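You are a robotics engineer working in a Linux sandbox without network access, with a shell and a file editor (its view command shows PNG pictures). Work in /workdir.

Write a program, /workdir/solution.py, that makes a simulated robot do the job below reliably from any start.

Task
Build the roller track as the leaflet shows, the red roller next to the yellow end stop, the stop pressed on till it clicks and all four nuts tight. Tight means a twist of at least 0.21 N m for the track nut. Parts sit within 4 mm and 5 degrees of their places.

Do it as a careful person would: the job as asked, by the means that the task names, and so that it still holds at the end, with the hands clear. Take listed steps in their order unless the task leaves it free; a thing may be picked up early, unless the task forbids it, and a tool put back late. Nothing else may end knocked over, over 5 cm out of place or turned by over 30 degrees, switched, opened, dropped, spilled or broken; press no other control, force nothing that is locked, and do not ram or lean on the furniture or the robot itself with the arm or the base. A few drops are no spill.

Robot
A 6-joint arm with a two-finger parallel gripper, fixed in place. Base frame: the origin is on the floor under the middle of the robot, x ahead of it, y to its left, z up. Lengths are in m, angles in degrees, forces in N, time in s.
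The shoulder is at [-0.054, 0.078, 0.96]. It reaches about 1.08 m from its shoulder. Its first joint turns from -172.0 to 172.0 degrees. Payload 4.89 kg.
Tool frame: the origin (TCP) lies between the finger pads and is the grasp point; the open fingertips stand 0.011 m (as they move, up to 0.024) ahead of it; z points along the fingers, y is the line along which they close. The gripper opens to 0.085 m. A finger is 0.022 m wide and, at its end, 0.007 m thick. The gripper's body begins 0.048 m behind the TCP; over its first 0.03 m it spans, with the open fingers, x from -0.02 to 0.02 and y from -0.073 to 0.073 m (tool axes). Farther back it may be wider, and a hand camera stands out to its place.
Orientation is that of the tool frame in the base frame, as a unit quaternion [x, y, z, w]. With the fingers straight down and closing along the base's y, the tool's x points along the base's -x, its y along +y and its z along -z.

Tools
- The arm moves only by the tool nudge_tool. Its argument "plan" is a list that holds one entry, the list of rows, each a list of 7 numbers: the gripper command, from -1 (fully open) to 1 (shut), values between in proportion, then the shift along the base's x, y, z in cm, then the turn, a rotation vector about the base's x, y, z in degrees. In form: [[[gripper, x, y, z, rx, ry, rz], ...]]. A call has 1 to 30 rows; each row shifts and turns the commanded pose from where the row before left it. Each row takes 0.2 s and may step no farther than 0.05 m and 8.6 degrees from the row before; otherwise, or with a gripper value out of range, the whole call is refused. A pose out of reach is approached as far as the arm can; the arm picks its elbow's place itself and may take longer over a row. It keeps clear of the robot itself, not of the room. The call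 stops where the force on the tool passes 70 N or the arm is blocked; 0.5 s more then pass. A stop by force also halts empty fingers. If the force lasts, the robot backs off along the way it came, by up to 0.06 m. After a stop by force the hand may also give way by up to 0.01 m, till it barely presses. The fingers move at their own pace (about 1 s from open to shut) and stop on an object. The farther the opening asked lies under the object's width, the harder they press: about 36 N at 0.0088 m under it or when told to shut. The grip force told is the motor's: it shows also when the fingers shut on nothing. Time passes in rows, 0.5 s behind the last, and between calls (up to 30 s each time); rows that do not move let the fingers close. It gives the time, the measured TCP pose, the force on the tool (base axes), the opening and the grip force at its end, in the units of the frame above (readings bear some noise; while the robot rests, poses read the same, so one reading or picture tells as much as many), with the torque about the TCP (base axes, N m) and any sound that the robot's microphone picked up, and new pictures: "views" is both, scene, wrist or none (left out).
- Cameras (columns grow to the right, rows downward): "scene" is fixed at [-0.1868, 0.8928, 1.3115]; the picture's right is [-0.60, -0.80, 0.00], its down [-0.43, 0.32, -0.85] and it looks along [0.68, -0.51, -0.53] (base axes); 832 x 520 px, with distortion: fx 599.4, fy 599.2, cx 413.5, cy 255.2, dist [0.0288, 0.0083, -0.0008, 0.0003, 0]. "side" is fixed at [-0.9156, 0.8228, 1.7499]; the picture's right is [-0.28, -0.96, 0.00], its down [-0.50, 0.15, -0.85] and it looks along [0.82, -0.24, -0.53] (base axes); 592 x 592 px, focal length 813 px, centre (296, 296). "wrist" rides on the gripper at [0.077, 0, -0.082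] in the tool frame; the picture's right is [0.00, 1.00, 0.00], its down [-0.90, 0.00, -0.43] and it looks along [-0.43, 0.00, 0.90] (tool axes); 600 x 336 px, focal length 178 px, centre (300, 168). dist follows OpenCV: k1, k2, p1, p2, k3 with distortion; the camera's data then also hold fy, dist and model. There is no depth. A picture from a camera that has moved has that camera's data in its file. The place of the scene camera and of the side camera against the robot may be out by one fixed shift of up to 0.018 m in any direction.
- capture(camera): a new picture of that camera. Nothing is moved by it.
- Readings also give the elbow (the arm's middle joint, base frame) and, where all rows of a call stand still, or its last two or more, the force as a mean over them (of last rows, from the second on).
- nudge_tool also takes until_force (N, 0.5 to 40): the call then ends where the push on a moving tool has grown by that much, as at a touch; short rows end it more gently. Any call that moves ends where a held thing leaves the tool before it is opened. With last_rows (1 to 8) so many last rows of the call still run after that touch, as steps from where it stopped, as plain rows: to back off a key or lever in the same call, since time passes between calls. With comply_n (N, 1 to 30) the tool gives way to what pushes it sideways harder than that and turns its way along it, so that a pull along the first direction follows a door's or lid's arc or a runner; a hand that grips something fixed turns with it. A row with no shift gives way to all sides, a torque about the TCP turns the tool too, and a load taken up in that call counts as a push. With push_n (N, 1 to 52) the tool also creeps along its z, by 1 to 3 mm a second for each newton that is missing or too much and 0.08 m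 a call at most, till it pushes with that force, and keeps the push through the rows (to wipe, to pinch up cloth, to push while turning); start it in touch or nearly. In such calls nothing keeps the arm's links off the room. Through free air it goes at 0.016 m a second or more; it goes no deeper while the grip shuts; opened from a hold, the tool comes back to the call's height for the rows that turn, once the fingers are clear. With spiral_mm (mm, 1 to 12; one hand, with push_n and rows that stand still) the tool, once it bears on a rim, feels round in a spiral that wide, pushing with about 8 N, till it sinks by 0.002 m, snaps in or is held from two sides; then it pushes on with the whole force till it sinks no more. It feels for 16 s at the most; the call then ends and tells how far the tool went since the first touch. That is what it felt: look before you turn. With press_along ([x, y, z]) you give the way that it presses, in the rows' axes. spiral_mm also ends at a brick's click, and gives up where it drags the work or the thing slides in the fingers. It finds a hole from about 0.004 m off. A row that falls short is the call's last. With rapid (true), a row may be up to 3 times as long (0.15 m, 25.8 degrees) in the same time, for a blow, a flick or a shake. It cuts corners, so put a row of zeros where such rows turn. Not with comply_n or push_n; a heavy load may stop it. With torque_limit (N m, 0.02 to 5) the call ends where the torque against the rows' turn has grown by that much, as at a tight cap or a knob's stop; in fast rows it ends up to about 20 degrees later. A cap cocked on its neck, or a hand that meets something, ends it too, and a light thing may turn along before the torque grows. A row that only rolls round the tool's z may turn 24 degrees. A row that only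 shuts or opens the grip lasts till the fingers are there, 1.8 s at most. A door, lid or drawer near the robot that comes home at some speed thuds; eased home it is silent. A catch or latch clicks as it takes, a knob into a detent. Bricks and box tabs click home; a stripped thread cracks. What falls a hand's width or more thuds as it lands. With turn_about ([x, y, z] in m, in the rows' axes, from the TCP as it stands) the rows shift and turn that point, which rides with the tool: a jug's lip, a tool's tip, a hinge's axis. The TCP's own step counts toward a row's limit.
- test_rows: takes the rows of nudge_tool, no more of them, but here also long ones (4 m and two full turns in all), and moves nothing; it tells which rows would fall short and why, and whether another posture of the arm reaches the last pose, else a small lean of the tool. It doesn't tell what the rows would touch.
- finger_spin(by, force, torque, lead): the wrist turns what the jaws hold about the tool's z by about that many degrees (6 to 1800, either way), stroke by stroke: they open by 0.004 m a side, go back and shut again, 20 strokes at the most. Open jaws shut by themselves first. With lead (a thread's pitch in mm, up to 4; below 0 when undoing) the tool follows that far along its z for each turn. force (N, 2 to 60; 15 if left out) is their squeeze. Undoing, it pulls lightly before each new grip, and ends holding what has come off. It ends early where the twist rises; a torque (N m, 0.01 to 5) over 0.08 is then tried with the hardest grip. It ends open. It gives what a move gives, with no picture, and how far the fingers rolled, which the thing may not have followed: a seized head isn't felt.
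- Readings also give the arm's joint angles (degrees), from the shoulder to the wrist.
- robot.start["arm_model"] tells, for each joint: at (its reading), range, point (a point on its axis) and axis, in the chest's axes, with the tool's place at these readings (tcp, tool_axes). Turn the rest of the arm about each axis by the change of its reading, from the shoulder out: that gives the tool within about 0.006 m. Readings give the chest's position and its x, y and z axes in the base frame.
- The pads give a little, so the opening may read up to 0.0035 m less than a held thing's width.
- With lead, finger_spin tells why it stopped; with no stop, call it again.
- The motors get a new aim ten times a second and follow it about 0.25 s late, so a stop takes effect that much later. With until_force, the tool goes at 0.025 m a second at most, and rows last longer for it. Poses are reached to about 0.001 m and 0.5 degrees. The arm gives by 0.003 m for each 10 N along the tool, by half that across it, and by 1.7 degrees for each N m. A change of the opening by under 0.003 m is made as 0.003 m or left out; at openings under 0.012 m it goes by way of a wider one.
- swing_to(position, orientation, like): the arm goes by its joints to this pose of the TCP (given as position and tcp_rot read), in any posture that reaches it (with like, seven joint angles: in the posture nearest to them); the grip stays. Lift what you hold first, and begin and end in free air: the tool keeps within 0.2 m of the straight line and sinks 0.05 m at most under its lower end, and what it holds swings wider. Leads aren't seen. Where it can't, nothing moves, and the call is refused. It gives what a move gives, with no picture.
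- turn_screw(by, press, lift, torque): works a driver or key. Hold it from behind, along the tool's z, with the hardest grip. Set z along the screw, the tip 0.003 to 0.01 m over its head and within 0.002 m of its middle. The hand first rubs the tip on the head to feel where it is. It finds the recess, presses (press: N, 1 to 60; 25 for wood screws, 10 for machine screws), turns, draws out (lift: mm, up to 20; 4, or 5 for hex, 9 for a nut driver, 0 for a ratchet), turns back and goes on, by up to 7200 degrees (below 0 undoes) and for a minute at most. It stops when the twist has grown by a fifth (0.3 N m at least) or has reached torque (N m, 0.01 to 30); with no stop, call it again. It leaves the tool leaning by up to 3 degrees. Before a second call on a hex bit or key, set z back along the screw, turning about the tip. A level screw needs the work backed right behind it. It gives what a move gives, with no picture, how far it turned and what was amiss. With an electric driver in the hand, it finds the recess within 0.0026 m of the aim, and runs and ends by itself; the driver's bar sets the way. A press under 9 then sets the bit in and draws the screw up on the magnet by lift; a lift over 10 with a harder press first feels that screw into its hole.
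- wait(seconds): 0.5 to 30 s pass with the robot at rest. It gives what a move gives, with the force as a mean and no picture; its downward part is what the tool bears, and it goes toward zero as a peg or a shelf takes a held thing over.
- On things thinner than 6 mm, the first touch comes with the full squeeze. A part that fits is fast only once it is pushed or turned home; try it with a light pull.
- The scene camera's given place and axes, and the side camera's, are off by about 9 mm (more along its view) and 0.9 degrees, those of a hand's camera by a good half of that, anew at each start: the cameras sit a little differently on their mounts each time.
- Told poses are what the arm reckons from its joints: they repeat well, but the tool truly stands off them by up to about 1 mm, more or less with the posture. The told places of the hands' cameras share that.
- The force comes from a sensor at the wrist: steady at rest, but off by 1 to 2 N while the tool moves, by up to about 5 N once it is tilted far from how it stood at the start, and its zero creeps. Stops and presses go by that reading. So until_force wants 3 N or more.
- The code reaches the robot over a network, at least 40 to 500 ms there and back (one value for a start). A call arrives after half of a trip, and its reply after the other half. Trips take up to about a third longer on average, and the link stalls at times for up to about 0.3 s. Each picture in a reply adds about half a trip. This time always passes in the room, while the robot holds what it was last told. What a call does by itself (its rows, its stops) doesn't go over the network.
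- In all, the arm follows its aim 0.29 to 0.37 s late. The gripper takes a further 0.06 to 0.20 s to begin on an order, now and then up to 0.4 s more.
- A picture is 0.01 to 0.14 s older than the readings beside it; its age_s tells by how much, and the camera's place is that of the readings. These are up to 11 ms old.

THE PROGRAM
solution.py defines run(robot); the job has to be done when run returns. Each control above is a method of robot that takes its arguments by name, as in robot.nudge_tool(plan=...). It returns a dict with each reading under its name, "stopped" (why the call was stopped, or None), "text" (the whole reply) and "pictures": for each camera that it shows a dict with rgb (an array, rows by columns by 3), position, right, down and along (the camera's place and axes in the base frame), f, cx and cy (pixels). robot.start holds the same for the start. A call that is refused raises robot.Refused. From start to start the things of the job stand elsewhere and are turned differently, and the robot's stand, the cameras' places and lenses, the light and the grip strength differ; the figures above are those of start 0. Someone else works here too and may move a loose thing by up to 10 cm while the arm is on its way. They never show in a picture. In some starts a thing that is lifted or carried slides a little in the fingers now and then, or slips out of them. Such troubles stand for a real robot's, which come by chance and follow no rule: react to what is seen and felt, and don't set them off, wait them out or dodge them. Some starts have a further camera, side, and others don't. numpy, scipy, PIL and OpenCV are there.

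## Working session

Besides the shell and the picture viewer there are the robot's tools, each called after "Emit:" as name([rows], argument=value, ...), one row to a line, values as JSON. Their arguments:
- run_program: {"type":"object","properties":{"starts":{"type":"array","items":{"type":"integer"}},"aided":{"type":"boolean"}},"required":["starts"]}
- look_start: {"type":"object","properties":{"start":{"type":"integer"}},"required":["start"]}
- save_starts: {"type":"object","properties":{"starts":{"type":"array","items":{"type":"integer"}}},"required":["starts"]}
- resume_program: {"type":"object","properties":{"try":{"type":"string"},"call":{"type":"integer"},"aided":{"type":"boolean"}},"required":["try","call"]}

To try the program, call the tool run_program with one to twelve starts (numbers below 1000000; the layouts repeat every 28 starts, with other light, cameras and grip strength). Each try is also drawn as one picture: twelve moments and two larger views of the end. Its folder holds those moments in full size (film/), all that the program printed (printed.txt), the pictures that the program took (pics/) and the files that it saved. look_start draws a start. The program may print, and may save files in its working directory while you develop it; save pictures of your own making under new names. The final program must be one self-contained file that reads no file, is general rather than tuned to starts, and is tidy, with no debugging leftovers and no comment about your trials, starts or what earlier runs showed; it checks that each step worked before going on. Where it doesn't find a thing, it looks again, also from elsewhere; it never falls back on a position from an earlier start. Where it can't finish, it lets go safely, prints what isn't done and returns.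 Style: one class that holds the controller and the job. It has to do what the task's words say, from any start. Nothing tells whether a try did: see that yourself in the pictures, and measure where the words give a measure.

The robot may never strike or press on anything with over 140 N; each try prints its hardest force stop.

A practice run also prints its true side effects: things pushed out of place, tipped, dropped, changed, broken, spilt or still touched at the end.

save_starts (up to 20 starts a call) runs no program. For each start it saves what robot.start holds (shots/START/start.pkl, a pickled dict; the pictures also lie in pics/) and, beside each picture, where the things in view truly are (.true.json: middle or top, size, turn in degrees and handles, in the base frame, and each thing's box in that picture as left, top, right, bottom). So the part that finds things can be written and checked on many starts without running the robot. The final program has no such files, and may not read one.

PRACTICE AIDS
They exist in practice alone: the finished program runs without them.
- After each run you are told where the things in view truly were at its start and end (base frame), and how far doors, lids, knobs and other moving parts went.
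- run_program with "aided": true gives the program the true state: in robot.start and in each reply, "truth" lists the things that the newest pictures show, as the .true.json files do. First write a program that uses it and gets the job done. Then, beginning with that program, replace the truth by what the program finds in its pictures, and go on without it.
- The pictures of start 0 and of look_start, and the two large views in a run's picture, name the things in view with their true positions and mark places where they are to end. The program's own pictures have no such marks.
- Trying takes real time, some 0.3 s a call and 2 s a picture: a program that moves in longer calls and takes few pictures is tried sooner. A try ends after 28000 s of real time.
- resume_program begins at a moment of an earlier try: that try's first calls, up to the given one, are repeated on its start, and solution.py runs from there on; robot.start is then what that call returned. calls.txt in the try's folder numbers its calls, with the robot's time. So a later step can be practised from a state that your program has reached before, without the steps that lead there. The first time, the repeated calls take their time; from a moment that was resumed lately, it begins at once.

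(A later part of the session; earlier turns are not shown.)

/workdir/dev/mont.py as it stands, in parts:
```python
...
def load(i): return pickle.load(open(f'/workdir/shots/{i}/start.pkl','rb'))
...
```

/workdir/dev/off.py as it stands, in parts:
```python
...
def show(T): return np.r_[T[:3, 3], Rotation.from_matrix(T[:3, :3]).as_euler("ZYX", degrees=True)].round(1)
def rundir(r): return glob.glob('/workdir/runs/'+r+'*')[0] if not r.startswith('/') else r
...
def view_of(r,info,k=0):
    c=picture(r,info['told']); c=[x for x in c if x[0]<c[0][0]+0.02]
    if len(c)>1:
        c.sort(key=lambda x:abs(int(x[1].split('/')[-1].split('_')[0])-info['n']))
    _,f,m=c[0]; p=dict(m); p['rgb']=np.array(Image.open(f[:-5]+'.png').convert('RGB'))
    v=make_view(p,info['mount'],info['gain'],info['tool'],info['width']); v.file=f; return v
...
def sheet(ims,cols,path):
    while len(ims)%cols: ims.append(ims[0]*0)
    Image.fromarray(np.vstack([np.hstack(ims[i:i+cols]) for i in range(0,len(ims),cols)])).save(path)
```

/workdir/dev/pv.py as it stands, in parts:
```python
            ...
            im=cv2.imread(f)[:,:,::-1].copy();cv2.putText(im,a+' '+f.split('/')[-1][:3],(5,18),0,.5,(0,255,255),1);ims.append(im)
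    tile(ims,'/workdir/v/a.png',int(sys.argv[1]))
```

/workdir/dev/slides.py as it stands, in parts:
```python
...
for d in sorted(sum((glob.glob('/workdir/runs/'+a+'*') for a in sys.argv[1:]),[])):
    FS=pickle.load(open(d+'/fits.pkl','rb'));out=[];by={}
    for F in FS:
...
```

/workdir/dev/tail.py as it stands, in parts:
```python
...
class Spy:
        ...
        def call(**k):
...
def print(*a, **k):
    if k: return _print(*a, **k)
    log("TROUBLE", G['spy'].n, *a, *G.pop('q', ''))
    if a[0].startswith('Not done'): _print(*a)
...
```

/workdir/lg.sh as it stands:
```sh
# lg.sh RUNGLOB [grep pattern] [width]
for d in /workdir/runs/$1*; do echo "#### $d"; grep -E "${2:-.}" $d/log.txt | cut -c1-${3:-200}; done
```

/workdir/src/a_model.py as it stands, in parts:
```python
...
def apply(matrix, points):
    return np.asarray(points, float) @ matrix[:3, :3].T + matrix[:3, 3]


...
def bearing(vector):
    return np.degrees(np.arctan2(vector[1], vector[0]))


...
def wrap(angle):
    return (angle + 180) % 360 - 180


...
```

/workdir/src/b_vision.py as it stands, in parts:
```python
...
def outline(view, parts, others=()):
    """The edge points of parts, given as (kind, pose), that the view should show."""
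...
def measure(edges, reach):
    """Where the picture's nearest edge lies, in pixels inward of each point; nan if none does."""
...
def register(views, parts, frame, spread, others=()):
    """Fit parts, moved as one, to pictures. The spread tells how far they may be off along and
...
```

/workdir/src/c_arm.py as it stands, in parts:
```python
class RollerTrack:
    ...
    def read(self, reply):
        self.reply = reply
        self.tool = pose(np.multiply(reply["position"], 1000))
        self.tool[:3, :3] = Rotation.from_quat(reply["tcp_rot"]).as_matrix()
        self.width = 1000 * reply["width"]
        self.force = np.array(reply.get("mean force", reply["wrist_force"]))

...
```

Emit:
run_program(starts=[114,115,116,117,118,119], aided=true)

```text
start 114: the program ran to its end; ended at 305 s after 156 calls; force stops 0; side effects: none; picture: runs/021_start114/film.png
truly, at the start (base frame, m): track bed middle [0.665, 0.551, 0.769], turned -37.0 degrees; side rail middle [0.799, 0.366, 0.755], turned 52.0 degrees; keeper bar middle [0.956, 0.288, 0.755], turned 69.0 degrees; side rail middle [0.841, 0.313, 0.755], turned 46.0 degrees; keeper bar middle [1.008, 0.267, 0.755], turned 69.0 degrees; track roller middle [0.41, 0.778, 0.76], turned -25.0 degrees; track roller middle [0.449, 0.76, 0.76], turned -25.0 degrees; track roller middle [0.488, 0.742, 0.76], turned -25.0 degrees; track roller middle [0.293, 0.833, 0.76], turned -25.0 degrees; track roller middle [0.332, 0.814, 0.76], turned -25.0 degrees; brake roller middle [0.371, 0.796, 0.76], turned -25.0 degrees; track nut middle [0.453, 0.546, 0.748], turned -44.0 degrees; track nut middle [0.384, 0.511, 0.748], turned 156.0 degrees; track nut middle [0.499, 0.468, 0.748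], turned -84.0 degrees; track nut middle [0.439, 0.437, 0.748], turned 82.0 degrees; end stop middle [0.581, 0.299, 0.749], turned 86.0 degrees
truly, at the end (base frame, m): track bed middle [0.642, 0.521, 0.769], turned -37.0 degrees; side rail middle [0.588, 0.451, 0.763], turned -37.0 degrees; keeper bar middle [0.956, 0.288, 0.755], turned 69.0 degrees; side rail middle [0.695, 0.591, 0.763], turned -37.0 degrees; keeper bar middle [1.008, 0.267, 0.755], turned 69.0 degrees; track roller middle [0.624, 0.533, 0.772], turned -37.0 degrees; track roller middle [0.589, 0.561, 0.772], turned -37.0 degrees; track roller middle [0.555, 0.586, 0.772], turned -38.0 degrees; track roller middle [0.293, 0.833, 0.76], turned -25.0 degrees; track roller middle [0.332, 0.815, 0.76], turned -25.0 degrees; brake roller middle [0.37, 0.797, 0.76], turned -25.0 degrees; track nut middle [0.391, 0.59, 0.748], turned -23.0 degrees; track nut middle [0.384, 0.511, 0.748], turned 156.0 degrees; track nut middle [0.504, 0.382, 0.748], turned -84.0 degrees; track nut middle [0.439, 0.437, 0.748], turned 82.0 degrees; end stop middle [0.581, 0.299, 0.749], turned 86.0 degrees
FAILED KeyError: 'wrist'

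start 115: the program ran to its end; ended at 230 s after 103 calls; force stops 0; side effects: none; picture: runs/021_start115/film.png
truly, at the start (base frame, m): track bed middle [0.701, 0.423, 0.769], turned -44.0 degrees; side rail middle [0.81, 0.243, 0.755], turned 39.0 degrees; keeper bar middle [0.919, 0.144, 0.755], turned 27.0 degrees; side rail middle [0.847, 0.191, 0.755], turned 46.0 degrees; keeper bar middle [0.944, 0.094, 0.755], turned 27.0 degrees; track roller middle [0.471, 0.642, 0.76], turned -36.0 degrees; track roller middle [0.506, 0.616, 0.76], turned -36.0 degrees; track roller middle [0.541, 0.591, 0.76], turned -36.0 degrees; track roller middle [0.368, 0.719, 0.76], turned -36.0 degrees; track roller middle [0.402, 0.693, 0.76], turned -36.0 degrees; brake roller middle [0.437, 0.667, 0.76], turned -36.0 degrees; track nut middle [0.47, 0.428, 0.748], turned -90.0 degrees; track nut middle [0.442, 0.367, 0.748], turned -19.0 degrees; track nut middle [0.605, 0.325, 0.748], turned 146.0 degrees; track nut middle [0.518, 0.352, 0.748], turned -120.0 degrees; end stop middle [0.587, 0.212, 0.749], turned 35.0 degrees
truly, at the end (base frame, m): track bed middle [0.701, 0.423, 0.769], turned -44.0 degrees; side rail middle [0.641, 0.359, 0.763], turned -44.0 degrees; keeper bar middle [0.919, 0.144, 0.755], turned 27.0 degrees; side rail middle [0.763, 0.486, 0.763], turned -44.0 degrees; keeper bar middle [0.944, 0.094, 0.755], turned 27.0 degrees; track roller middle [0.471, 0.642, 0.76], turned -36.0 degrees; track roller middle [0.506, 0.616, 0.76], turned -37.0 degrees; track roller middle [0.625, 0.498, 0.772], turned -44.0 degrees; track roller middle [0.368, 0.719, 0.76], turned -36.0 degrees; track roller middle [0.402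, 0.693, 0.76], turned -36.0 degrees; brake roller middle [0.437, 0.667, 0.76], turned -37.0 degrees; track nut middle [0.47, 0.428, 0.748], turned -90.0 degrees; track nut middle [0.442, 0.367, 0.748], turned -19.0 degrees; track nut middle [0.605, 0.325, 0.748], turned 146.0 degrees; track nut middle [0.518, 0.352, 0.748], turned -120.0 degrees; end stop middle [0.587, 0.212, 0.749], turned 35.0 degrees
FAILED KeyError: 'wrist'

start 116: the program ran to its end; ended at 914 s after 392 calls; force stops 0; side effects: none; picture: runs/021_start116/film.png
truly, at the start (base frame, m): track bed middle [0.944, -0.029, 0.769], turned 98.0 degrees; side rail middle [0.919, -0.297, 0.755], turned 6.0 degrees; keeper bar middle [0.898, -0.375, 0.755], turned 0.0 degrees; side rail middle [0.849, -0.504, 0.755], turned -4.0 degrees; keeper bar middle [0.898, -0.431, 0.755], turned 0.0 degrees; track roller middle [0.804, 0.287, 0.76], turned -73.0 degrees; track roller middle [0.816, 0.246, 0.76], turned -73.0 degrees; track roller middle [0.828, 0.204, 0.76], turned -73.0 degrees; track roller middle [0.766, 0.41, 0.76], turned -73.0 degrees; track roller middle [0.779, 0.369, 0.76], turned -73.0 degrees; brake roller middle [0.791, 0.328, 0.76], turned -73.0 degrees; track nut middle [0.678, 0.092, 0.748], turned -68.0 degrees; track nut middle [0.777, 0.076, 0.748], turned 110.0 degrees; track nut middle [0.779, 0.0, 0.748], turned -177.0 degrees; track nut middle [0.775, -0.052, 0.748], turned 161.0 degrees; end stop middle [0.708, -0.141, 0.749], turned 120.0 degrees
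truly, at the end (base frame, m): track bed middle [0.861, -0.071, 0.769], turned 83.0 degrees; side rail middle [0.773, -0.062, 0.763], turned -97.0 degrees; keeper bar middle [0.948, -0.082, 0.781], turned -97.0 degrees; side rail middle [0.948, -0.082, 0.763], turned -97.0 degrees; keeper bar middle [0.776, -0.062, 0.792], turned -97.0 degrees; track roller middle [0.858, -0.094, 0.772], turned -97.0 degrees; track roller middle [0.853, -0.136, 0.772], turned -97.0 degrees; track roller middle [0.848, -0.178, 0.772], turned -97.0 degrees; track roller middle [0.867, -0.007, 0.772], turned -97.0 degrees; track roller middle [0.862, -0.051, 0.772], turned -97.0 degrees; brake roller middle [0.871, 0.035, 0.772], turned -96.0 degrees; track nut middle [0.678, 0.092, 0.748], turned -68.0 degrees; track nut middle [0.712, 0.184, 0.748], turned 125.0 degrees; track nut middle [0.859, -0.286, 0.748], turned -177.0 degrees; track nut middle [0.7, -0.032, 0.748], turned 164.0 degrees; end stop middle [0.773, -0.298, 0.749], turned -8.0 degrees
FAILED KeyError: 'wrist'

start 117: the program ran to its end; ended at 1429 s after 610 calls; force stops 0; side effects: none; picture: runs/021_start117/film.png
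truly, at the start (base frame, m): track bed middle [0.734, 0.467, 0.769], turned 135.0 degrees; side rail middle [0.856, 0.29, 0.755], turned 54.0 degrees; keeper bar middle [0.922, 0.141, 0.755], turned 32.0 degrees; side rail middle [0.853, 0.195, 0.755], turned 48.0 degrees; keeper bar middle [0.952, 0.094, 0.755], turned 32.0 degrees; track roller middle [0.491, 0.672, 0.76], turned -29.0 degrees; track roller middle [0.528, 0.651, 0.76], turned -29.0 degrees; track roller middle [0.566, 0.63, 0.76], turned -29.0 degrees; track roller middle [0.378, 0.735, 0.76], turned -29.0 degrees; track roller middle [0.416, 0.714, 0.76], turned -29.0 degrees; brake roller middle [0.453, 0.693, 0.76], turned -29.0 degrees; track nut middle [0.49, 0.422, 0.748], turned 127.0 degrees; track nut middle [0.556, 0.429, 0.748], turned 134.0 degrees; track nut middle [0.528, 0.293, 0.748], turned -19.0 degrees; track nut middle [0.601, 0.344, 0.748], turned -118.0 degrees; end stop middle [0.631, 0.254, 0.749], turned -101.0 degrees
truly, at the end (base frame, m): track bed middle [0.707, 0.44, 0.769], turned 135.0 degrees; side rail middle [0.645, 0.377, 0.763], turned -45.0 degrees; keeper bar middle [0.769, 0.502, 0.781], turned -45.0 degrees; side rail middle [0.77, 0.501, 0.763], turned -45.0 degrees; keeper bar middle [0.645, 0.377, 0.781], turned -45.0 degrees; track roller middle [0.722, 0.424, 0.772], turned -45.0 degrees; track roller middle [0.753, 0.393, 0.772], turned -45.0 degrees; track roller middle [0.783, 0.363, 0.772], turned -45.0 degrees; track roller middle [0.661, 0.484, 0.772], turned -45.0 degrees; track roller middle [0.692, 0.453, 0.772], turned -45.0 degrees; brake roller middle [0.63, 0.514, 0.772], turned -45.0 degrees; track nut middle [0.866, 0.406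, 0.792], turned 115.0 degrees; track nut middle [0.742, 0.281, 0.792], turned 31.0 degrees; track nut middle [0.673, 0.598, 0.792], turned 42.0 degrees; track nut middle [0.549, 0.473, 0.792], turned -38.0 degrees; end stop middle [0.608, 0.539, 0.779], turned -45.0 degrees

start 118: the program ran to its end; ended at 424 s after 194 calls; force stops 0; side effects: none; picture: runs/021_start118/film.png
truly, at the start (base frame, m): track bed middle [0.622, 0.503, 0.769], turned -48.0 degrees; side rail middle [0.787, 0.334, 0.755], turned 47.0 degrees; keeper bar middle [0.839, 0.229, 0.755], turned 55.0 degrees; side rail middle [0.787, 0.274, 0.755], turned 45.0 degrees; keeper bar middle [0.885, 0.197, 0.755], turned 55.0 degrees; track roller middle [0.362, 0.719, 0.76], turned -45.0 degrees; track roller middle [0.392, 0.688, 0.76], turned -45.0 degrees; track roller middle [0.422, 0.658, 0.76], turned -45.0 degrees; track roller middle [0.271, 0.81, 0.76], turned -45.0 degrees; track roller middle [0.301, 0.78, 0.76], turned -45.0 degrees; brake roller middle [0.332, 0.749, 0.76], turned -45.0 degrees; track nut middle [0.358, 0.492, 0.748], turned -175.0 degrees; track nut middle [0.527, 0.367, 0.748], turned -82.0 degrees; track nut middle [0.434, 0.421, 0.748], turned 85.0 degrees; track nut middle [0.504, 0.424, 0.748], turned 130.0 degrees; end stop middle [0.588, 0.206, 0.749], turned -39.0 degrees
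truly, at the end (base frame, m): track bed middle [0.622, 0.503, 0.769], turned -48.0 degrees; side rail middle [0.556, 0.445, 0.763], turned -48.0 degrees; keeper bar middle [0.839, 0.229, 0.755], turned 55.0 degrees; side rail middle [0.686, 0.563, 0.763], turned -48.0 degrees; keeper bar middle [0.885, 0.197, 0.755], turned 55.0 degrees; track roller middle [0.607, 0.52, 0.772], turned -48.0 degrees; track roller middle [0.578, 0.551, 0.772], turned -48.0 degrees; track roller middle [0.549, 0.583, 0.772], turned -48.0 degrees; track roller middle [0.665, 0.457, 0.772], turned -48.0 degrees; track roller middle [0.636, 0.488, 0.772], turned -48.0 degrees; brake roller middle [0.694, 0.424, 0.772], turned -48.0 degrees; track nut middle [0.358, 0.492, 0.748], turned -175.0 degrees; track nut middle [0.527, 0.367, 0.748], turned -82.0 degrees; track nut middle [0.434, 0.421, 0.748], turned 85.0 degrees; track nut middle [0.504, 0.424, 0.748], turned 130.0 degrees; end stop middle [0.588, 0.206, 0.749], turned -39.0 degrees
FAILED KeyError: 'wrist'

start 119: the program ran to its end; ended at 355 s after 137 calls; force stops 0; side effects: none; picture: runs/021_start119/film.png
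truly, at the start (base frame, m): track bed middle [0.691, 0.426, 0.769], turned -45.0 degrees; side rail middle [0.853, 0.294, 0.755], turned -144.0 degrees; keeper bar middle [0.984, 0.193, 0.755], turned 34.0 degrees; side rail middle [0.945, 0.295, 0.755], turned 45.0 degrees; keeper bar middle [1.016, 0.146, 0.755], turned 34.0 degrees; track roller middle [0.442, 0.648, 0.76], turned -20.0 degrees; track roller middle [0.482, 0.633, 0.76], turned -20.0 degrees; track roller middle [0.522, 0.619, 0.76], turned -20.0 degrees; track roller middle [0.32, 0.691, 0.76], turned -20.0 degrees; track roller middle [0.361, 0.677, 0.76], turned -20.0 degrees; brake roller middle [0.401, 0.662, 0.76], turned -20.0 degrees; track nut middle [0.454, 0.417, 0.748], turned -91.0 degrees; track nut middle [0.528, 0.371, 0.748], turned 113.0 degrees; track nut middle [0.5, 0.318, 0.748], turned 20.0 degrees; track nut middle [0.626, 0.237, 0.748], turned 51.0 degrees; end stop middle [0.679, 0.17, 0.749], turned 134.0 degrees
truly, at the end (base frame, m): track bed middle [0.691, 0.426, 0.769], turned -45.0 degrees; side rail middle [0.63, 0.364, 0.763], turned 135.0 degrees; keeper bar middle [0.984, 0.193, 0.755], turned 34.0 degrees; side rail middle [0.754, 0.489, 0.763], turned -45.0 degrees; keeper bar middle [1.016, 0.146, 0.755], turned 34.0 degrees; track roller middle [0.676, 0.441, 0.772], turned -45.0 degrees; track roller middle [0.646, 0.471, 0.772], turned -45.0 degrees; track roller middle [0.615, 0.502, 0.772], turned -45.0 degrees; track roller middle [0.32, 0.691, 0.76], turned -20.0 degrees; track roller middle [0.612, 0.468, 0.79], turned -45.0 degrees; brake roller middle [0.401, 0.662, 0.76], turned -20.0 degrees; track nut middle [0.454, 0.417, 0.748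], turned -91.0 degrees; track nut middle [0.528, 0.371, 0.748], turned 113.0 degrees; track nut middle [0.5, 0.318, 0.748], turned 20.0 degrees; track nut middle [0.626, 0.237, 0.748], turned 51.0 degrees; end stop middle [0.679, 0.17, 0.749], turned 134.0 degrees
FAILED KeyError: 'wrist'
```

```bash
cd /workdir && sh lg.sh 021 'TROUBLE|!!|survey|lower False|put_down|DONE|Error|touch [-]?[3-9]|touch [0-9][0-9]' 200 | grep -v '^14 survey' | grep -v 'stopped in row .*held thing'
```

```text
#### /workdir/runs/021_start114
55 put_down [-229.0 -166.3 8.0 -44.0 0.2 -0.0]
68 put_down [-2.2 -233.8 8.0 110.4 0.3 0.0]
   !! forced drop 153 roller
   !! forced drop 154 roller
   !! forced drop 155 roller
    j.build(); log("DONE", len(j.built))
KeyError: 'wrist'
#### /workdir/runs/021_start115
   !! forced drop 77 roller
TROUBLE 77 Fitting a roller: it slipped out of the fingers.
83 survey 6s missing [] new roller [-219 -3 31 98 6 0] tr.74
   !! forced drop 100 roller
   !! forced drop 101 roller
   !! forced drop 102 roller
    j.build(); log("DONE", len(j.built))
KeyError: 'wrist'
#### /workdir/runs/021_start116
   !! forced drop 25 rail
TROUBLE 25 Fitting a rail: it slipped out of the fingers.
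31 survey 7s missing [] new rail [2 -90 24 -173 0 0] tr.55
46 put_down [256.8 -175.0 9.0 -8.0 -0.2 90.0]
59 put_down [-224.2 -231.9 8.0 -159.5 0.0 0.0]
TROUBLE 65 Fitting a rail: the fingers did not shut on the nut. si.66
71 survey 5s missing [] new nut [-8 -246 9 -107 0 0] tr.70
83 put_down [247.2 -88.5 8.0 127.2 0.2 0.0]
119 lower False [-0.5 -88.0 63.3 -179.6 4.4 -0.1] [0.4 -0.6 -2.7] ch.68[-0.3 -0.3 -0.4 0.3 4.7]
126 lower False [0.4 -88.7 64.0 -179.0 4.4 -0.0] [1.9 -1.8 -5.5] ch.80[-0.4 -0.1 -1.8 0.2 4.1]
136 lower False [-0.1 -90.3 64.9 -179.1 4.6 -0.2] [0.4 2.4 -16.4] ch.74[-0.9 0.1 -1.6 -0.1 4.6]
146 lower False [-0.0 -87.6 71.5 -179.4 -0.3 0.1] [2.0 2.8 -16.8] ch.26[8.6 0.1 -8.9 0.1 4.0] ch.26[8.6 0.1 -8.9 0.1 4.0]
TROUBLE 147 Fitting a rail: the rail does not go in.
TROUBLE 150 Fitting a rail: it slipped out of the fingers.
156 survey 22s missing [] new rail [48 -41 24 15 0 1] tr.66[-29.1 -27.5 0.6 -14.0 0.0]
   !! forced drop 203 roller
TROUBLE 203 Fitting a roller: it slipped out of the fingers.
209 survey 10s missing [] new roller [89 -98 48 88 3 0] tr.66
   !! forced drop 295 roller
TROUBLE 295 Fitting a roller: it slipped out of the fingers.
301 survey 5s missing [] new roller [-192 -95 16 103 0 0] tr.67
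   !! forced drop 388 bar
   !! forced drop 389 bar
   !! forced drop 390 bar
   !! forced drop 391 bar
    j.build(); log("DONE", len(j.built))
KeyError: 'wrist'
#### /workdir/runs/021_start117
   !! forced drop 22 rail
TROUBLE 22 Fitting a rail: it slipped out of the fingers.
28 survey 9s missing [] new rail [215 -40 16 96 0 0] tr.85
66 put_down [-79.8 -231.8 8.0 63.6 0.1 0.0]
   !! forced drop 199 red roller
TROUBLE 199 Fitting a red roller: it slipped out of the fingers.
205 survey 5s missing [] new red roller [-354 -39 21 106 0 0] tr.66
   !! forced drop 238 bar
TROUBLE 238 Fitting a bar: it slipped out of the fingers.
244 survey 2s missing [] new bar [4 51 41 -180 0 0] tr.42
   !! forced drop 295 nut
TROUBLE 295 Fitting a nut: it slipped out of the fingers.
301 survey 7s missing [] new nut [287 41 10 23 26 0] tr.64[-0.9 1.7 0.7 0.1 -0.0]
   !! forced drop 309 nut
TROUBLE 309 Fitting a nut: it slipped out of the fingers.
315 survey 7s missing [] new nut [47 -36 46 -75 0 0] tr.73
327 put_down [248.4 -55.8 8.0 125.7 0.1 0.0]
333 survey 2s missing [] new nut [249 -56 9 -28 0 0] tr.64
   !! forced drop 465 nut
467 put_down [303.8 -86.8 8.0 -125.3 0.3 0.0]
473 survey 9s missing [] new nut [305 -86 9 9 0 0] stop [163 -234 10 33 0 90] tr.72
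   !! forced drop 481 nut
TROUBLE 481 Fitting a nut: it slipped out of the fingers.
487 survey 6s missing [] new nut [-52 -131 53 -106 2 0] tr.64
499 put_down [-56.0 -224.1 8.0 -153.7 0.1 0.0]
505 survey 2s missing [] new nut [-56 -225 9 -73 0 0] tr.69
   !! forced drop 515 nut
TROUBLE 515 Fitting a nut: it slipped out of the fingers. ch.63 tr.66
521 survey 1s missing [] new nut [-132 -125 59 -92 2 0] tr.59
565 put_down [304.0 -119.8 42.0 -46.2 -89.6 -167.3]
581 put_down [303.9 -119.2 31.0 -123.5 0.2 0.2]
   !! forced drop 593 stop
TROUBLE 593 Fitting a stop: it slipped out of the fingers.
599 survey 1s missing [] new stop [-137 -38 41 -90 0 0] tr.65
   !! 609  ['heard: snap']
DONE 16
#### /workdir/runs/021_start118
   !! forced drop 30 rail
TROUBLE 30 Fitting a rail: it slipped out of the fingers.
36 survey 4s missing [] new rail [-9 -88 24 -2 0 0] tr.55
   !! forced drop 75 roller
TROUBLE 75 Fitting a roller: it slipped out of the fingers.
81 survey 6s missing [] new roller [-229 -35 17 91 0 0] tr.70
   !! forced drop 191 red roller
   !! forced drop 192 red roller
   !! forced drop 193 red roller
    j.build(); log("DONE", len(j.built))
KeyError: 'wrist'
#### /workdir/runs/021_start119
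   !! forced drop 113 roller
TROUBLE 113 Fitting a roller: it slipped out of the fingers.
119 survey 15s missing ['roller'] new  tr.59
   !! forced drop 134 roller
   !! forced drop 135 roller
   !! forced drop 136 roller
    j.build(); log("DONE", len(j.built))
KeyError: 'wrist'
```

```bash
cd /workdir && sh lg.sh 021_start116 . 250 | sed -n '/^83 put/,/^203/p' | cut -c1-220 | head -40; sh lg.sh 021_start116 . 250 | sed -n '/^3[0-9][0-9] take bar/,$p' | head -40
```

```text
83 put_down [247.2 -88.5 8.0 127.2 0.2 0.0]
92 pull_bed [-107.0 -15.0 0.0] [843.7 -42.6 740.4 98.3] tr.60 tr.70
100 pull_bed [-7.0 3.0 0.0] [841.4 -41.5 740.0 98.0] tr.63 tr.66
106 take rail 20.0 24.5 32 [25.4 0.0 -21.5 0.0 -0.1 -0.0] si1.00
115 settle [-0.5 -87.8 77.0 -179.8 -0.2 0.2] ch.84 tr.58 ch.86 tr.47
119 lower False [-0.5 -88.0 63.3 -179.6 4.4 -0.1] [0.4 -0.6 -2.7] ch.68[-0.3 -0.3 -0.4 0.3 4.7]
122 settle [0.2 -88.3 75.2 -180.0 0.1 -0.1] ch.80[-0.7 -0.6 -1.5 0.1 4.7] tr.51
126 lower False [0.4 -88.7 64.0 -179.0 4.4 -0.0] [1.9 -1.8 -5.5] ch.80[-0.4 -0.1 -1.8 0.2 4.1]
132 settle [-0.3 -89.2 76.8 -179.9 0.0 -0.1] ch.78[-0.7 -0.4 -1.6 -0.1 4.4] tr.44
136 lower False [-0.1 -90.3 64.9 -179.1 4.6 -0.2] [0.4 2.4 -16.4] ch.74[-0.9 0.1 -1.6 -0.1 4.6]
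142 settle [1.5 -88.0 77.2 -179.5 -0.0 0.2] ch.30[-1.6 -0.1 -2.3 0.1 5.9] ch.30[-1.6 -0.1 -2.3 0.1 5.9] tr.53[-3.5 0.3 -0.7 -0.4 0.0]
146 lower False [-0.0 -87.6 71.5 -179.4 -0.3 0.1] [2.0 2.8 -16.8] ch.26[8.6 0.1 -8.9 0.1 4.0] ch.26[8.6 0.1 -8.9 0.1 4.0]
TROUBLE 147 Fitting a rail: the rail does not go in.
== 147 free_the_hand  365.2
   !! 150 stopped in row 5: the held thing left the tool; the commande []
TROUBLE 150 Fitting a rail: it slipped out of the fingers.
== 150 free_the_hand  369.5
156 survey 22s missing [] new rail [48 -41 24 15 0 1] tr.66[-29.1 -27.5 0.6 -14.0 0.0]
164 pull_bed [-16.0 2.0 0.0] [860.1 -71.5 740.2 83.6] tr.75 tr.61
171 take rail 20.0 24.6 32 [-0.2 0.0 -21.6 -0.0 0.2 0.0] si.73[-7.4 1.3 -0.1 0.1 -0.0] si.72
178 settle [0.5 -88.5 77.0 -180.0 -0.1 0.1] ch1.00 tr.79 ch1.00 tr.79
188 lower True [-0.2 -88.7 23.5 180.0 -0.1 0.1] [0.6 0.3 -2.6] ch1.00 ch1.00 ch1.00
191 confirm rail 479.1 tr.86 co.77
== 191 attempt roller 479.1
200 take roller 28.0 24.7 36 [-1.8 0.0 -19.8 0.0 0.1 0.0] si.57[2.5 0.6 -0.1 -0.1 0.0] si.78[-1.9 -0.8 0.0 0.0 -0.0] si.60[2.0 0.5 -0.0 0.0 -0.0] si.75[-2.0 -0.3 0.0 -0.0 -0.0]
   !! forced drop 203 roller
TROUBLE 203 Fitting a roller: it slipped out of the fingers.
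== 203 free_the_hand  507.6
209 survey 10s missing [] new roller [89 -98 48 88 3 0] tr.66
215 take roller 27.5 24.4 40 [0.0 0.0 -15.8 0.0 -0.4 0.0] si.84
222 settle [-107.4 0.0 56.1 -89.8 0.0 0.2] ch.68 tr.87 ch.72 tr.85
224 lower True [-107.5 -0.4 32.5 -89.8 -0.1 0.2] [0.3 0.4 0.1] ch.69
227 confirm roller 568.7 tr.79 co.93
== 227 attempt roller 568.7
234 take roller 28.0 24.7 36 [0.2 0.0 -20.1 0.0 -0.1 0.0] si.77[2.0 0.5 -0.2 -0.0 0.0] si.92
241 settle [-64.2 -0.1 55.9 -90.1 -0.1 -0.2] ch.75 tr.72 ch.77 tr.67
243 lower True [-64.0 -0.3 31.9 -90.1 -0.1 -0.2] [0.0 0.5 0.0] ch.68
246 confirm roller 607.9 tr.76 co1.00
== 246 attempt roller 607.9
253 take roller 28.0 24.5 36 [-0.5 0.0 -20.1 0.0 0.2 0.0] si.86[1.6 0.5 -0.3 -0.2 0.0] si.83
345 take bar 20.0 24.8 32 [42.8 0.0 -18.5 -0.0 0.4 -0.0] si.92
352 settle [0.5 -87.5 65.7 179.9 0.1 0.1] ch.69 tr.68 ch.67 tr.77
362 lower True [0.4 -88.5 45.8 -180.0 -0.5 -0.2] [0.0 0.7 0.9] ch.80 ch.70 ch.74
367 settle 
368 touch -0.6
371 settle 
372 touch -0.4
== 372 attempt bar 872.6
379 take bar 20.0 24.4 32 [42.8 0.0 -17.9 0.0 0.2 -0.0] si.84
386 settle [-0.4 88.0 64.7 179.8 -0.0 -0.1] ch.69 tr.71[1.1 -2.1 0.1 0.0 0.0] ch.68 tr.88
   !! forced drop 388 bar
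   !! forced drop 389 bar
   !! forced drop 390 bar
== 390 free_the_hand  909.7
   !! forced drop 391 bar
Traceback (most recent call last):
  File "solution.py", line 1679, in run
    j.build(); log("DONE", len(j.built))
    ~~~~~~~^^
  File "solution.py", line 1567, in build
    self.attempt(kind, seat)
    ~~~~~~~~~~~~^^^^^^^^^^^^
  File "solution.py", line 1663, in wrapped
    return plain(self, *a)
  File "solution.py", line 1544, in attempt
    return self.fit(kind, seat)
           ~~~~~~~~^^^^^^^^^^^^
  File "solution.py", line 1515, in fit
    self.insert(seat)
    ~~~~~~~~~~~^^^^^^
  File "solution.py", line 1330, in insert
    if self.lower(aim):
       ~~~~~~~~~~^^^^^
  File "solution.py", line 1635, in wrapped
    out = plain(self, *a, **k)
  File "solution.py", line 1353, in lower
    self.check_hold(self.look())
                    ~~~~~~~~~^^
  File "solution.py", line 886, in look
    return self.view()
```

```bash
cd /workdir && cat > dev/vf.py <<'EOF'
"""vf.py RUN scale cols call[:who] ...  draws logged fits (green: edge found, red: not, yellow: soft)"""
exec(open('/workdir/dev/off.py').read())
r,sc,cols=sys.argv[1],float(sys.argv[2]),int(sys.argv[3])
FS=pickle.load(open(rundir(r)+'/fits.pkl','rb'));ims=[]
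for a in sys.argv[4:]:
    n,*w=a.split(':');n=max(F['n'] for F in FS if F['n']<=int(n))
    fs=[F for F in FS if F['n']==n and (not w or F['who'].startswith(w[0]))]
    for info in [F for F in FS if F['n']==n][0]['views']:
        v=view_of(r,info); im=cv2.resize(v.rgb.clip(0,255).astype('u1'),None,fx=sc,fy=sc,interpolation=cv2.INTER_CUBIC)
        for i,F in enumerate(fs):
            e=outline(v,[(k,F['motion']@p) for k,p in F['parts']],F['others']);m=measure(e,1.5)
            for p,s,x in zip(e.pixels,e.sharp,m): cv2.circle(im,tuple(((p+.5)*sc-.5).round().astype(int).tolist()),1,((0,255,0) if abs(x)<.9 else (255,0,0)) if s else (255,255,0),-1)
            cv2.putText(im,f"{n} {F['who']} {F['quality']:.2f}",(5,20+20*i),0,.6,(0,255,255),2)
        ims.append(im)
sheet(ims,cols,'/workdir/v/a.png')
EOF
python dev/vf.py 021_start116 1.4 2 110 115 119 178
```

```text
(no output)
```

View /workdir/v/a.png

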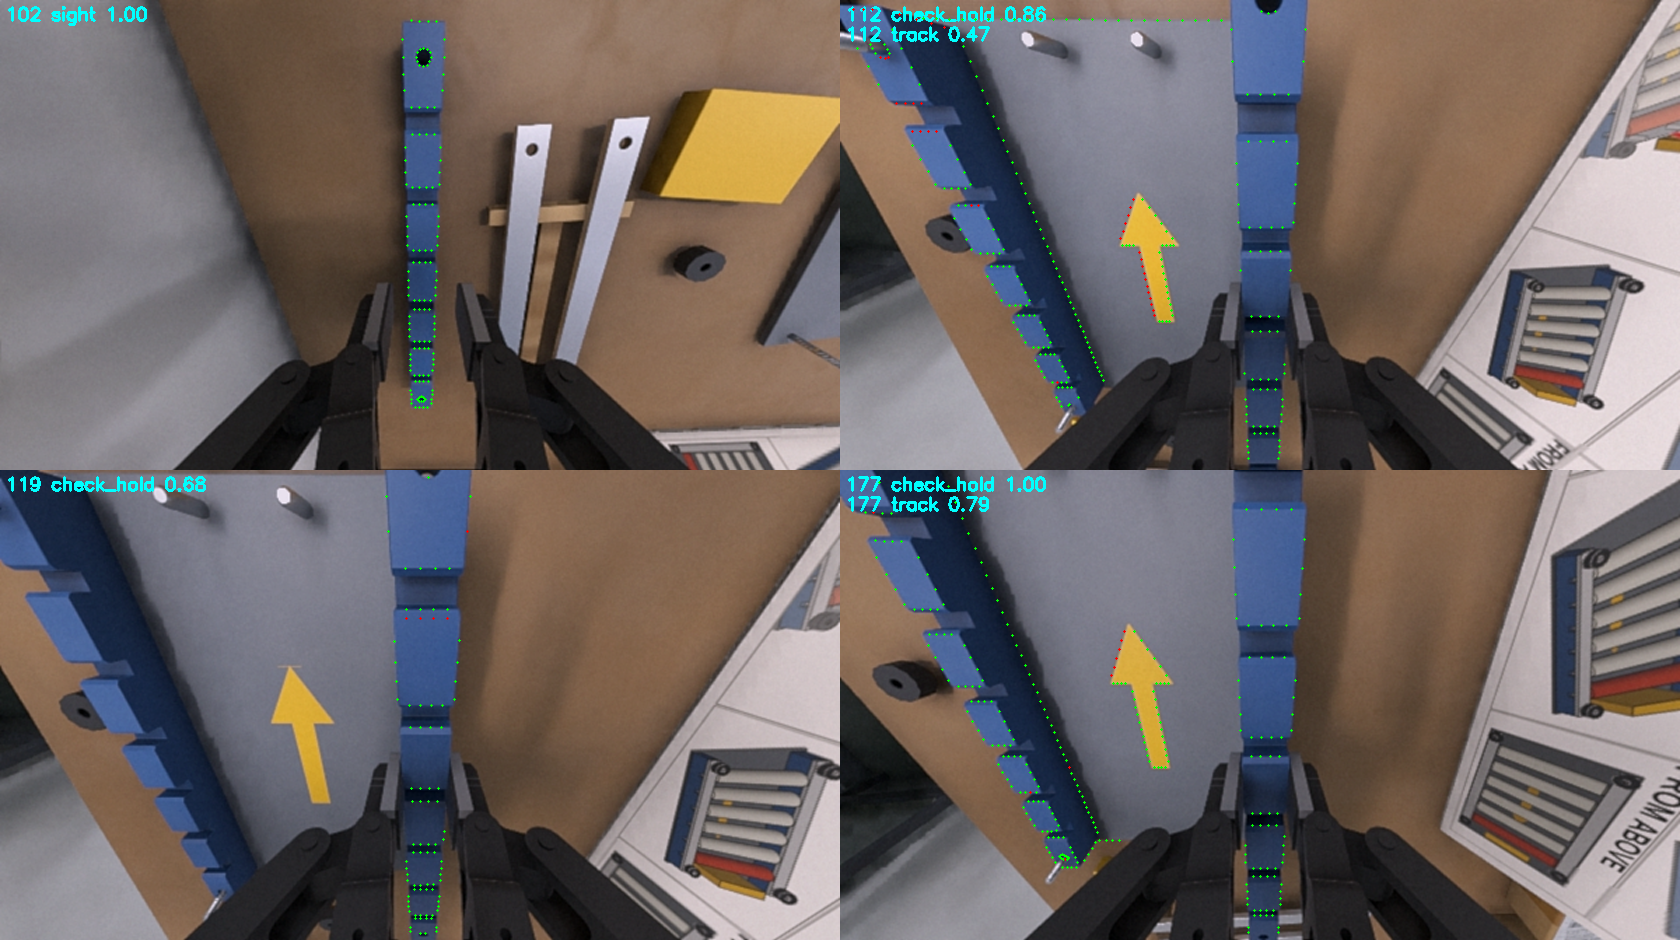

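```bash
cd /workdir && cat > /tmp/t.py <<'EOF'
exec(open('/workdir/dev/off.py').read())
for r in ('021_start116','021_start114','020_start109','020_start110'):
  print(r)
  for F in pickle.load(open(rundir(r)+'/fits.pkl','rb')):
    if F['who']=='track' and len(F['parts']) in (2,3) and not any('roller' in k and abs(apply(inv(F['frame']),p[:3,3])[:2]).max()<120 and p[2,3]<776 and p[2,3]>768 for k,p in F['others']) and F['n']<200:
        views=[view_of(r,i) for i in F['views']]; parts=[(k,F['motion']@p) for k,p in F['parts']]; bed=parts[0][1]
        fits=[register(views,[p],p[1],(1.5,1.5,.3,.05,.05,.5),F['others']+[q for q in parts if q is not p]) for p in parts]
        b=fits[0].motion@bed
        print(F['n'],len(views),f"{F['quality']:.2f} bed {fits[0].quality:.2f}",show(b)[:4],'d',show(inv(bed)@b)[[0,1,3]],*[f"| {f.quality:.2f} {show(inv(b)@f.motion@p[1])[[0,1,3]]}" for f,p in zip(fits[1:],parts[1:])], 'hd',round(wrap(bearing(-F['views'][0]['tool'][:3,0])-bearing(bed[:3,0]))))
EOF
python /tmp/t.py
```

```text
021_start116
71 3 0.70 bed 0.58 [943.8 -29.7 739.6  97.8] d [ 0.2 -0.1 -0.1] | 0.75 [-0.4 88.2  0.2] hd -97
86 1 0.60 bed 0.59 [944.5 -30.  739.7  97.8] d [-0.2 -0.2  0. ] | 0.70 [ 0.2 88.6  0.1] hd -180
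92 1 0.70 bed 0.60 [844.2 -42.7 740.2  98.3] d [-0.2 -0.5  0. ] | 0.86 [ 0.2 89.1 -0.2] hd 180
94 1 0.63 bed 0.95 [844.3 -42.7 739.9  98.2] d [ 0.  -0.4  0.1] | 0.69 [ 0.1 89.  -0.1] hd 180
100 1 0.66 bed 0.61 [842.1 -42.4 739.9  98.1] d [-1.  -0.6  0.1] | 0.79 [ 1.3 89.1 -0.1] hd -180
111 1 0.58 bed 0.96 [841.7 -43.1 739.7  97.8] d [-1.  -0.8 -0.1] | 0.86 [ 1.  88.8  0.1] hd -180
112 1 0.47 bed 0.94 [841.4 -43.2 739.7  97.9] d [-0.1 -1.2  0. ] | 0.80 [ 0.9 88.9 -0. ] hd -180
121 1 0.51 bed 0.70 [839.  -45.7 739.1  97.9] d [-1.6  0.2  0.1] | 0.53 [ 1.9 87.8 -0.1] hd 179
128 1 0.44 bed 0.26 [836.3 -45.2 739.4  97.8] d [-0.7  1.8 -0.1] | 0.60 [ 0.5 86.2  0.1] hd 179
138 1 0.53 bed 0.54 [838.  -49.  738.6  97.7] d [-1.2  0.3  0.2] | 0.64 [ 2.1 87.4 -0.1] hd -180
156 3 0.66 bed 0.61 [869.6 -73.2 739.8  83.6] d [-0.1 -0.3  0. ] | 0.68 [ 0.5 88.4  0. ] hd -83
158 1 0.75 bed 0.92 [869.6 -73.1 740.1  83.6] d [-0.5 -0.2  0.1] | 0.73 [ 0.9 88.2 -0.1] hd -180
164 1 0.61 bed 0.56 [860.9 -72.2 739.9  83.7] d [-0.6 -0.9  0.1] | 0.76 [ 0.8 89.2 -0.1] hd 180
176 1 0.79 bed 0.91 [860.4 -72.7 739.9  83.4] d [-0.6 -0.6 -0. ] | 0.80 [ 0.6 88.7  0. ] hd -180
177 1 0.79 bed 0.93 [860.3 -72.7 739.9  83.4] d [-0.6 -0.6 -0. ] | 0.83 [ 0.7 88.6  0. ] hd 180
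191 1 0.86 bed 0.91 [860.5 -72.6 739.9  83.5] d [-0.6 -0.6 -0. ] | 0.84 [ 0.6 88.7  0. ] hd 180
021_start114
71 1 0.84 bed 0.94 [665.3 551.  741.  -37.6] d [-0.4  0.  -0. ] | 0.73 [  0.5 -88.1  -0. ] hd 0
77 1 0.68 bed 0.61 [642.8 521.3 741.4 -37.8] d [-0.1  0.3 -0.1] | 0.80 [  0.4 -89.2   0.1] hd 0
88 1 0.86 bed 0.93 [641.2 521.2 741.2 -37.6] d [-0.2  0.4 -0.1] | 0.84 [  0.3 -88.5   0. ] hd 0
89 1 0.89 bed 0.94 [641.4 520.9 741.1 -37.6] d [-0.1  0.3 -0.1] | 0.88 [  0.2 -88.4   0. ] hd 0
103 1 0.92 bed 0.55 [641.2 521.  741.  -37.5] d [-0.1  0.2 -0. ] | 0.94 [  0.2 -88.3  -0. ] hd 0
114 1 0.81 bed 0.95 [642.2 520.7 741.5 -37.7] d [-0.2  0.7 -0.1] | 0.75 [  0.5 -88.8  -0.1] | 0.73 [-0.  87.4 -0. ] hd 90
115 1 0.84 bed 0.95 [642.1 520.5 741.4 -37.5] d [-0.2  0.7  0. ] | 0.86 [  0.2 -88.9  -0.2] | 0.70 [ 0.2 87.4 -0.1] hd 90
020_start109
81 1 0.76 bed 0.94 [930.7 -77.1 741.1 -93.3] d [-0.3 -0.  -0. ] | 0.72 [  0.3 -88.   -0. ] hd 0
87 1 0.69 bed 0.62 [856.8 -72.5 741.3 -93.7] d [-0.4  0.1 -0. ] | 0.72 [  0.6 -89.   -0. ] hd 0
98 1 0.91 bed 0.92 [855.7 -72.5 740.8 -93.6] d [-0.1  0.2 -0.1] | 0.82 [  0.3 -88.4   0. ] hd 0
99 1 0.89 bed 0.90 [856.  -72.3 740.7 -93.6] d [-0.2  0.3 -0. ] | 0.86 [  0.4 -88.4   0. ] hd 0
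113 1 0.67 bed 0.58 [855.7 -72.5 740.8 -93.6] d [-0.1  0.  -0. ] | 0.86 [  0.2 -88.    0. ] hd 0
125 1 0.87 bed 0.95 [855.9 -72.7 741.  -93.6] d [-0.4  0.4 -0. ] | 0.85 [  0.5 -88.8  -0.1] | 0.73 [ 0.6 87.8 -0. ] hd 90
126 1 0.87 bed 0.96 [856.1 -72.7 741.1 -93.5] d [-0.3  0.4  0. ] | 0.84 [  0.3 -88.7  -0.2] | 0.76 [ 0.7 87.5 -0. ] hd 90
020_start110
52 1 0.81 bed 0.87 [ 574.9 -476.   740.7 -133.9] d [ 0.2 -0.6  0. ] | 0.78 [ -0.3 -87.3   0. ] hd 0
53 1 0.72 bed 0.90 [ 574.6 -475.9  740.6 -133.9] d [ 0.3 -0.4 -0. ] | 0.64 [ -0.3 -87.4   0.1] hd 0
67 1 0.63 bed 0.77 [ 574.7 -475.9  740.3 -133.8] d [ 0.3 -0.2  0.1] | 0.81 [ -0.8 -87.5  -0. ] hd 0
80 1 0.85 bed 0.97 [ 575.7 -476.6  741.  -134. ] d [ 0.  -0.3 -0.1] | 0.89 [ -0.  -87.7   0. ] | 0.75 [-0.2 88.3  0.1] hd 90
81 1 0.87 bed 0.96 [ 575.6 -476.5  741.  -134. ] d [ 0.  -0.3 -0. ] | 0.85 [ -0.1 -87.6   0. ] | 0.75 [-0.  88.3  0.1] hd 90
```

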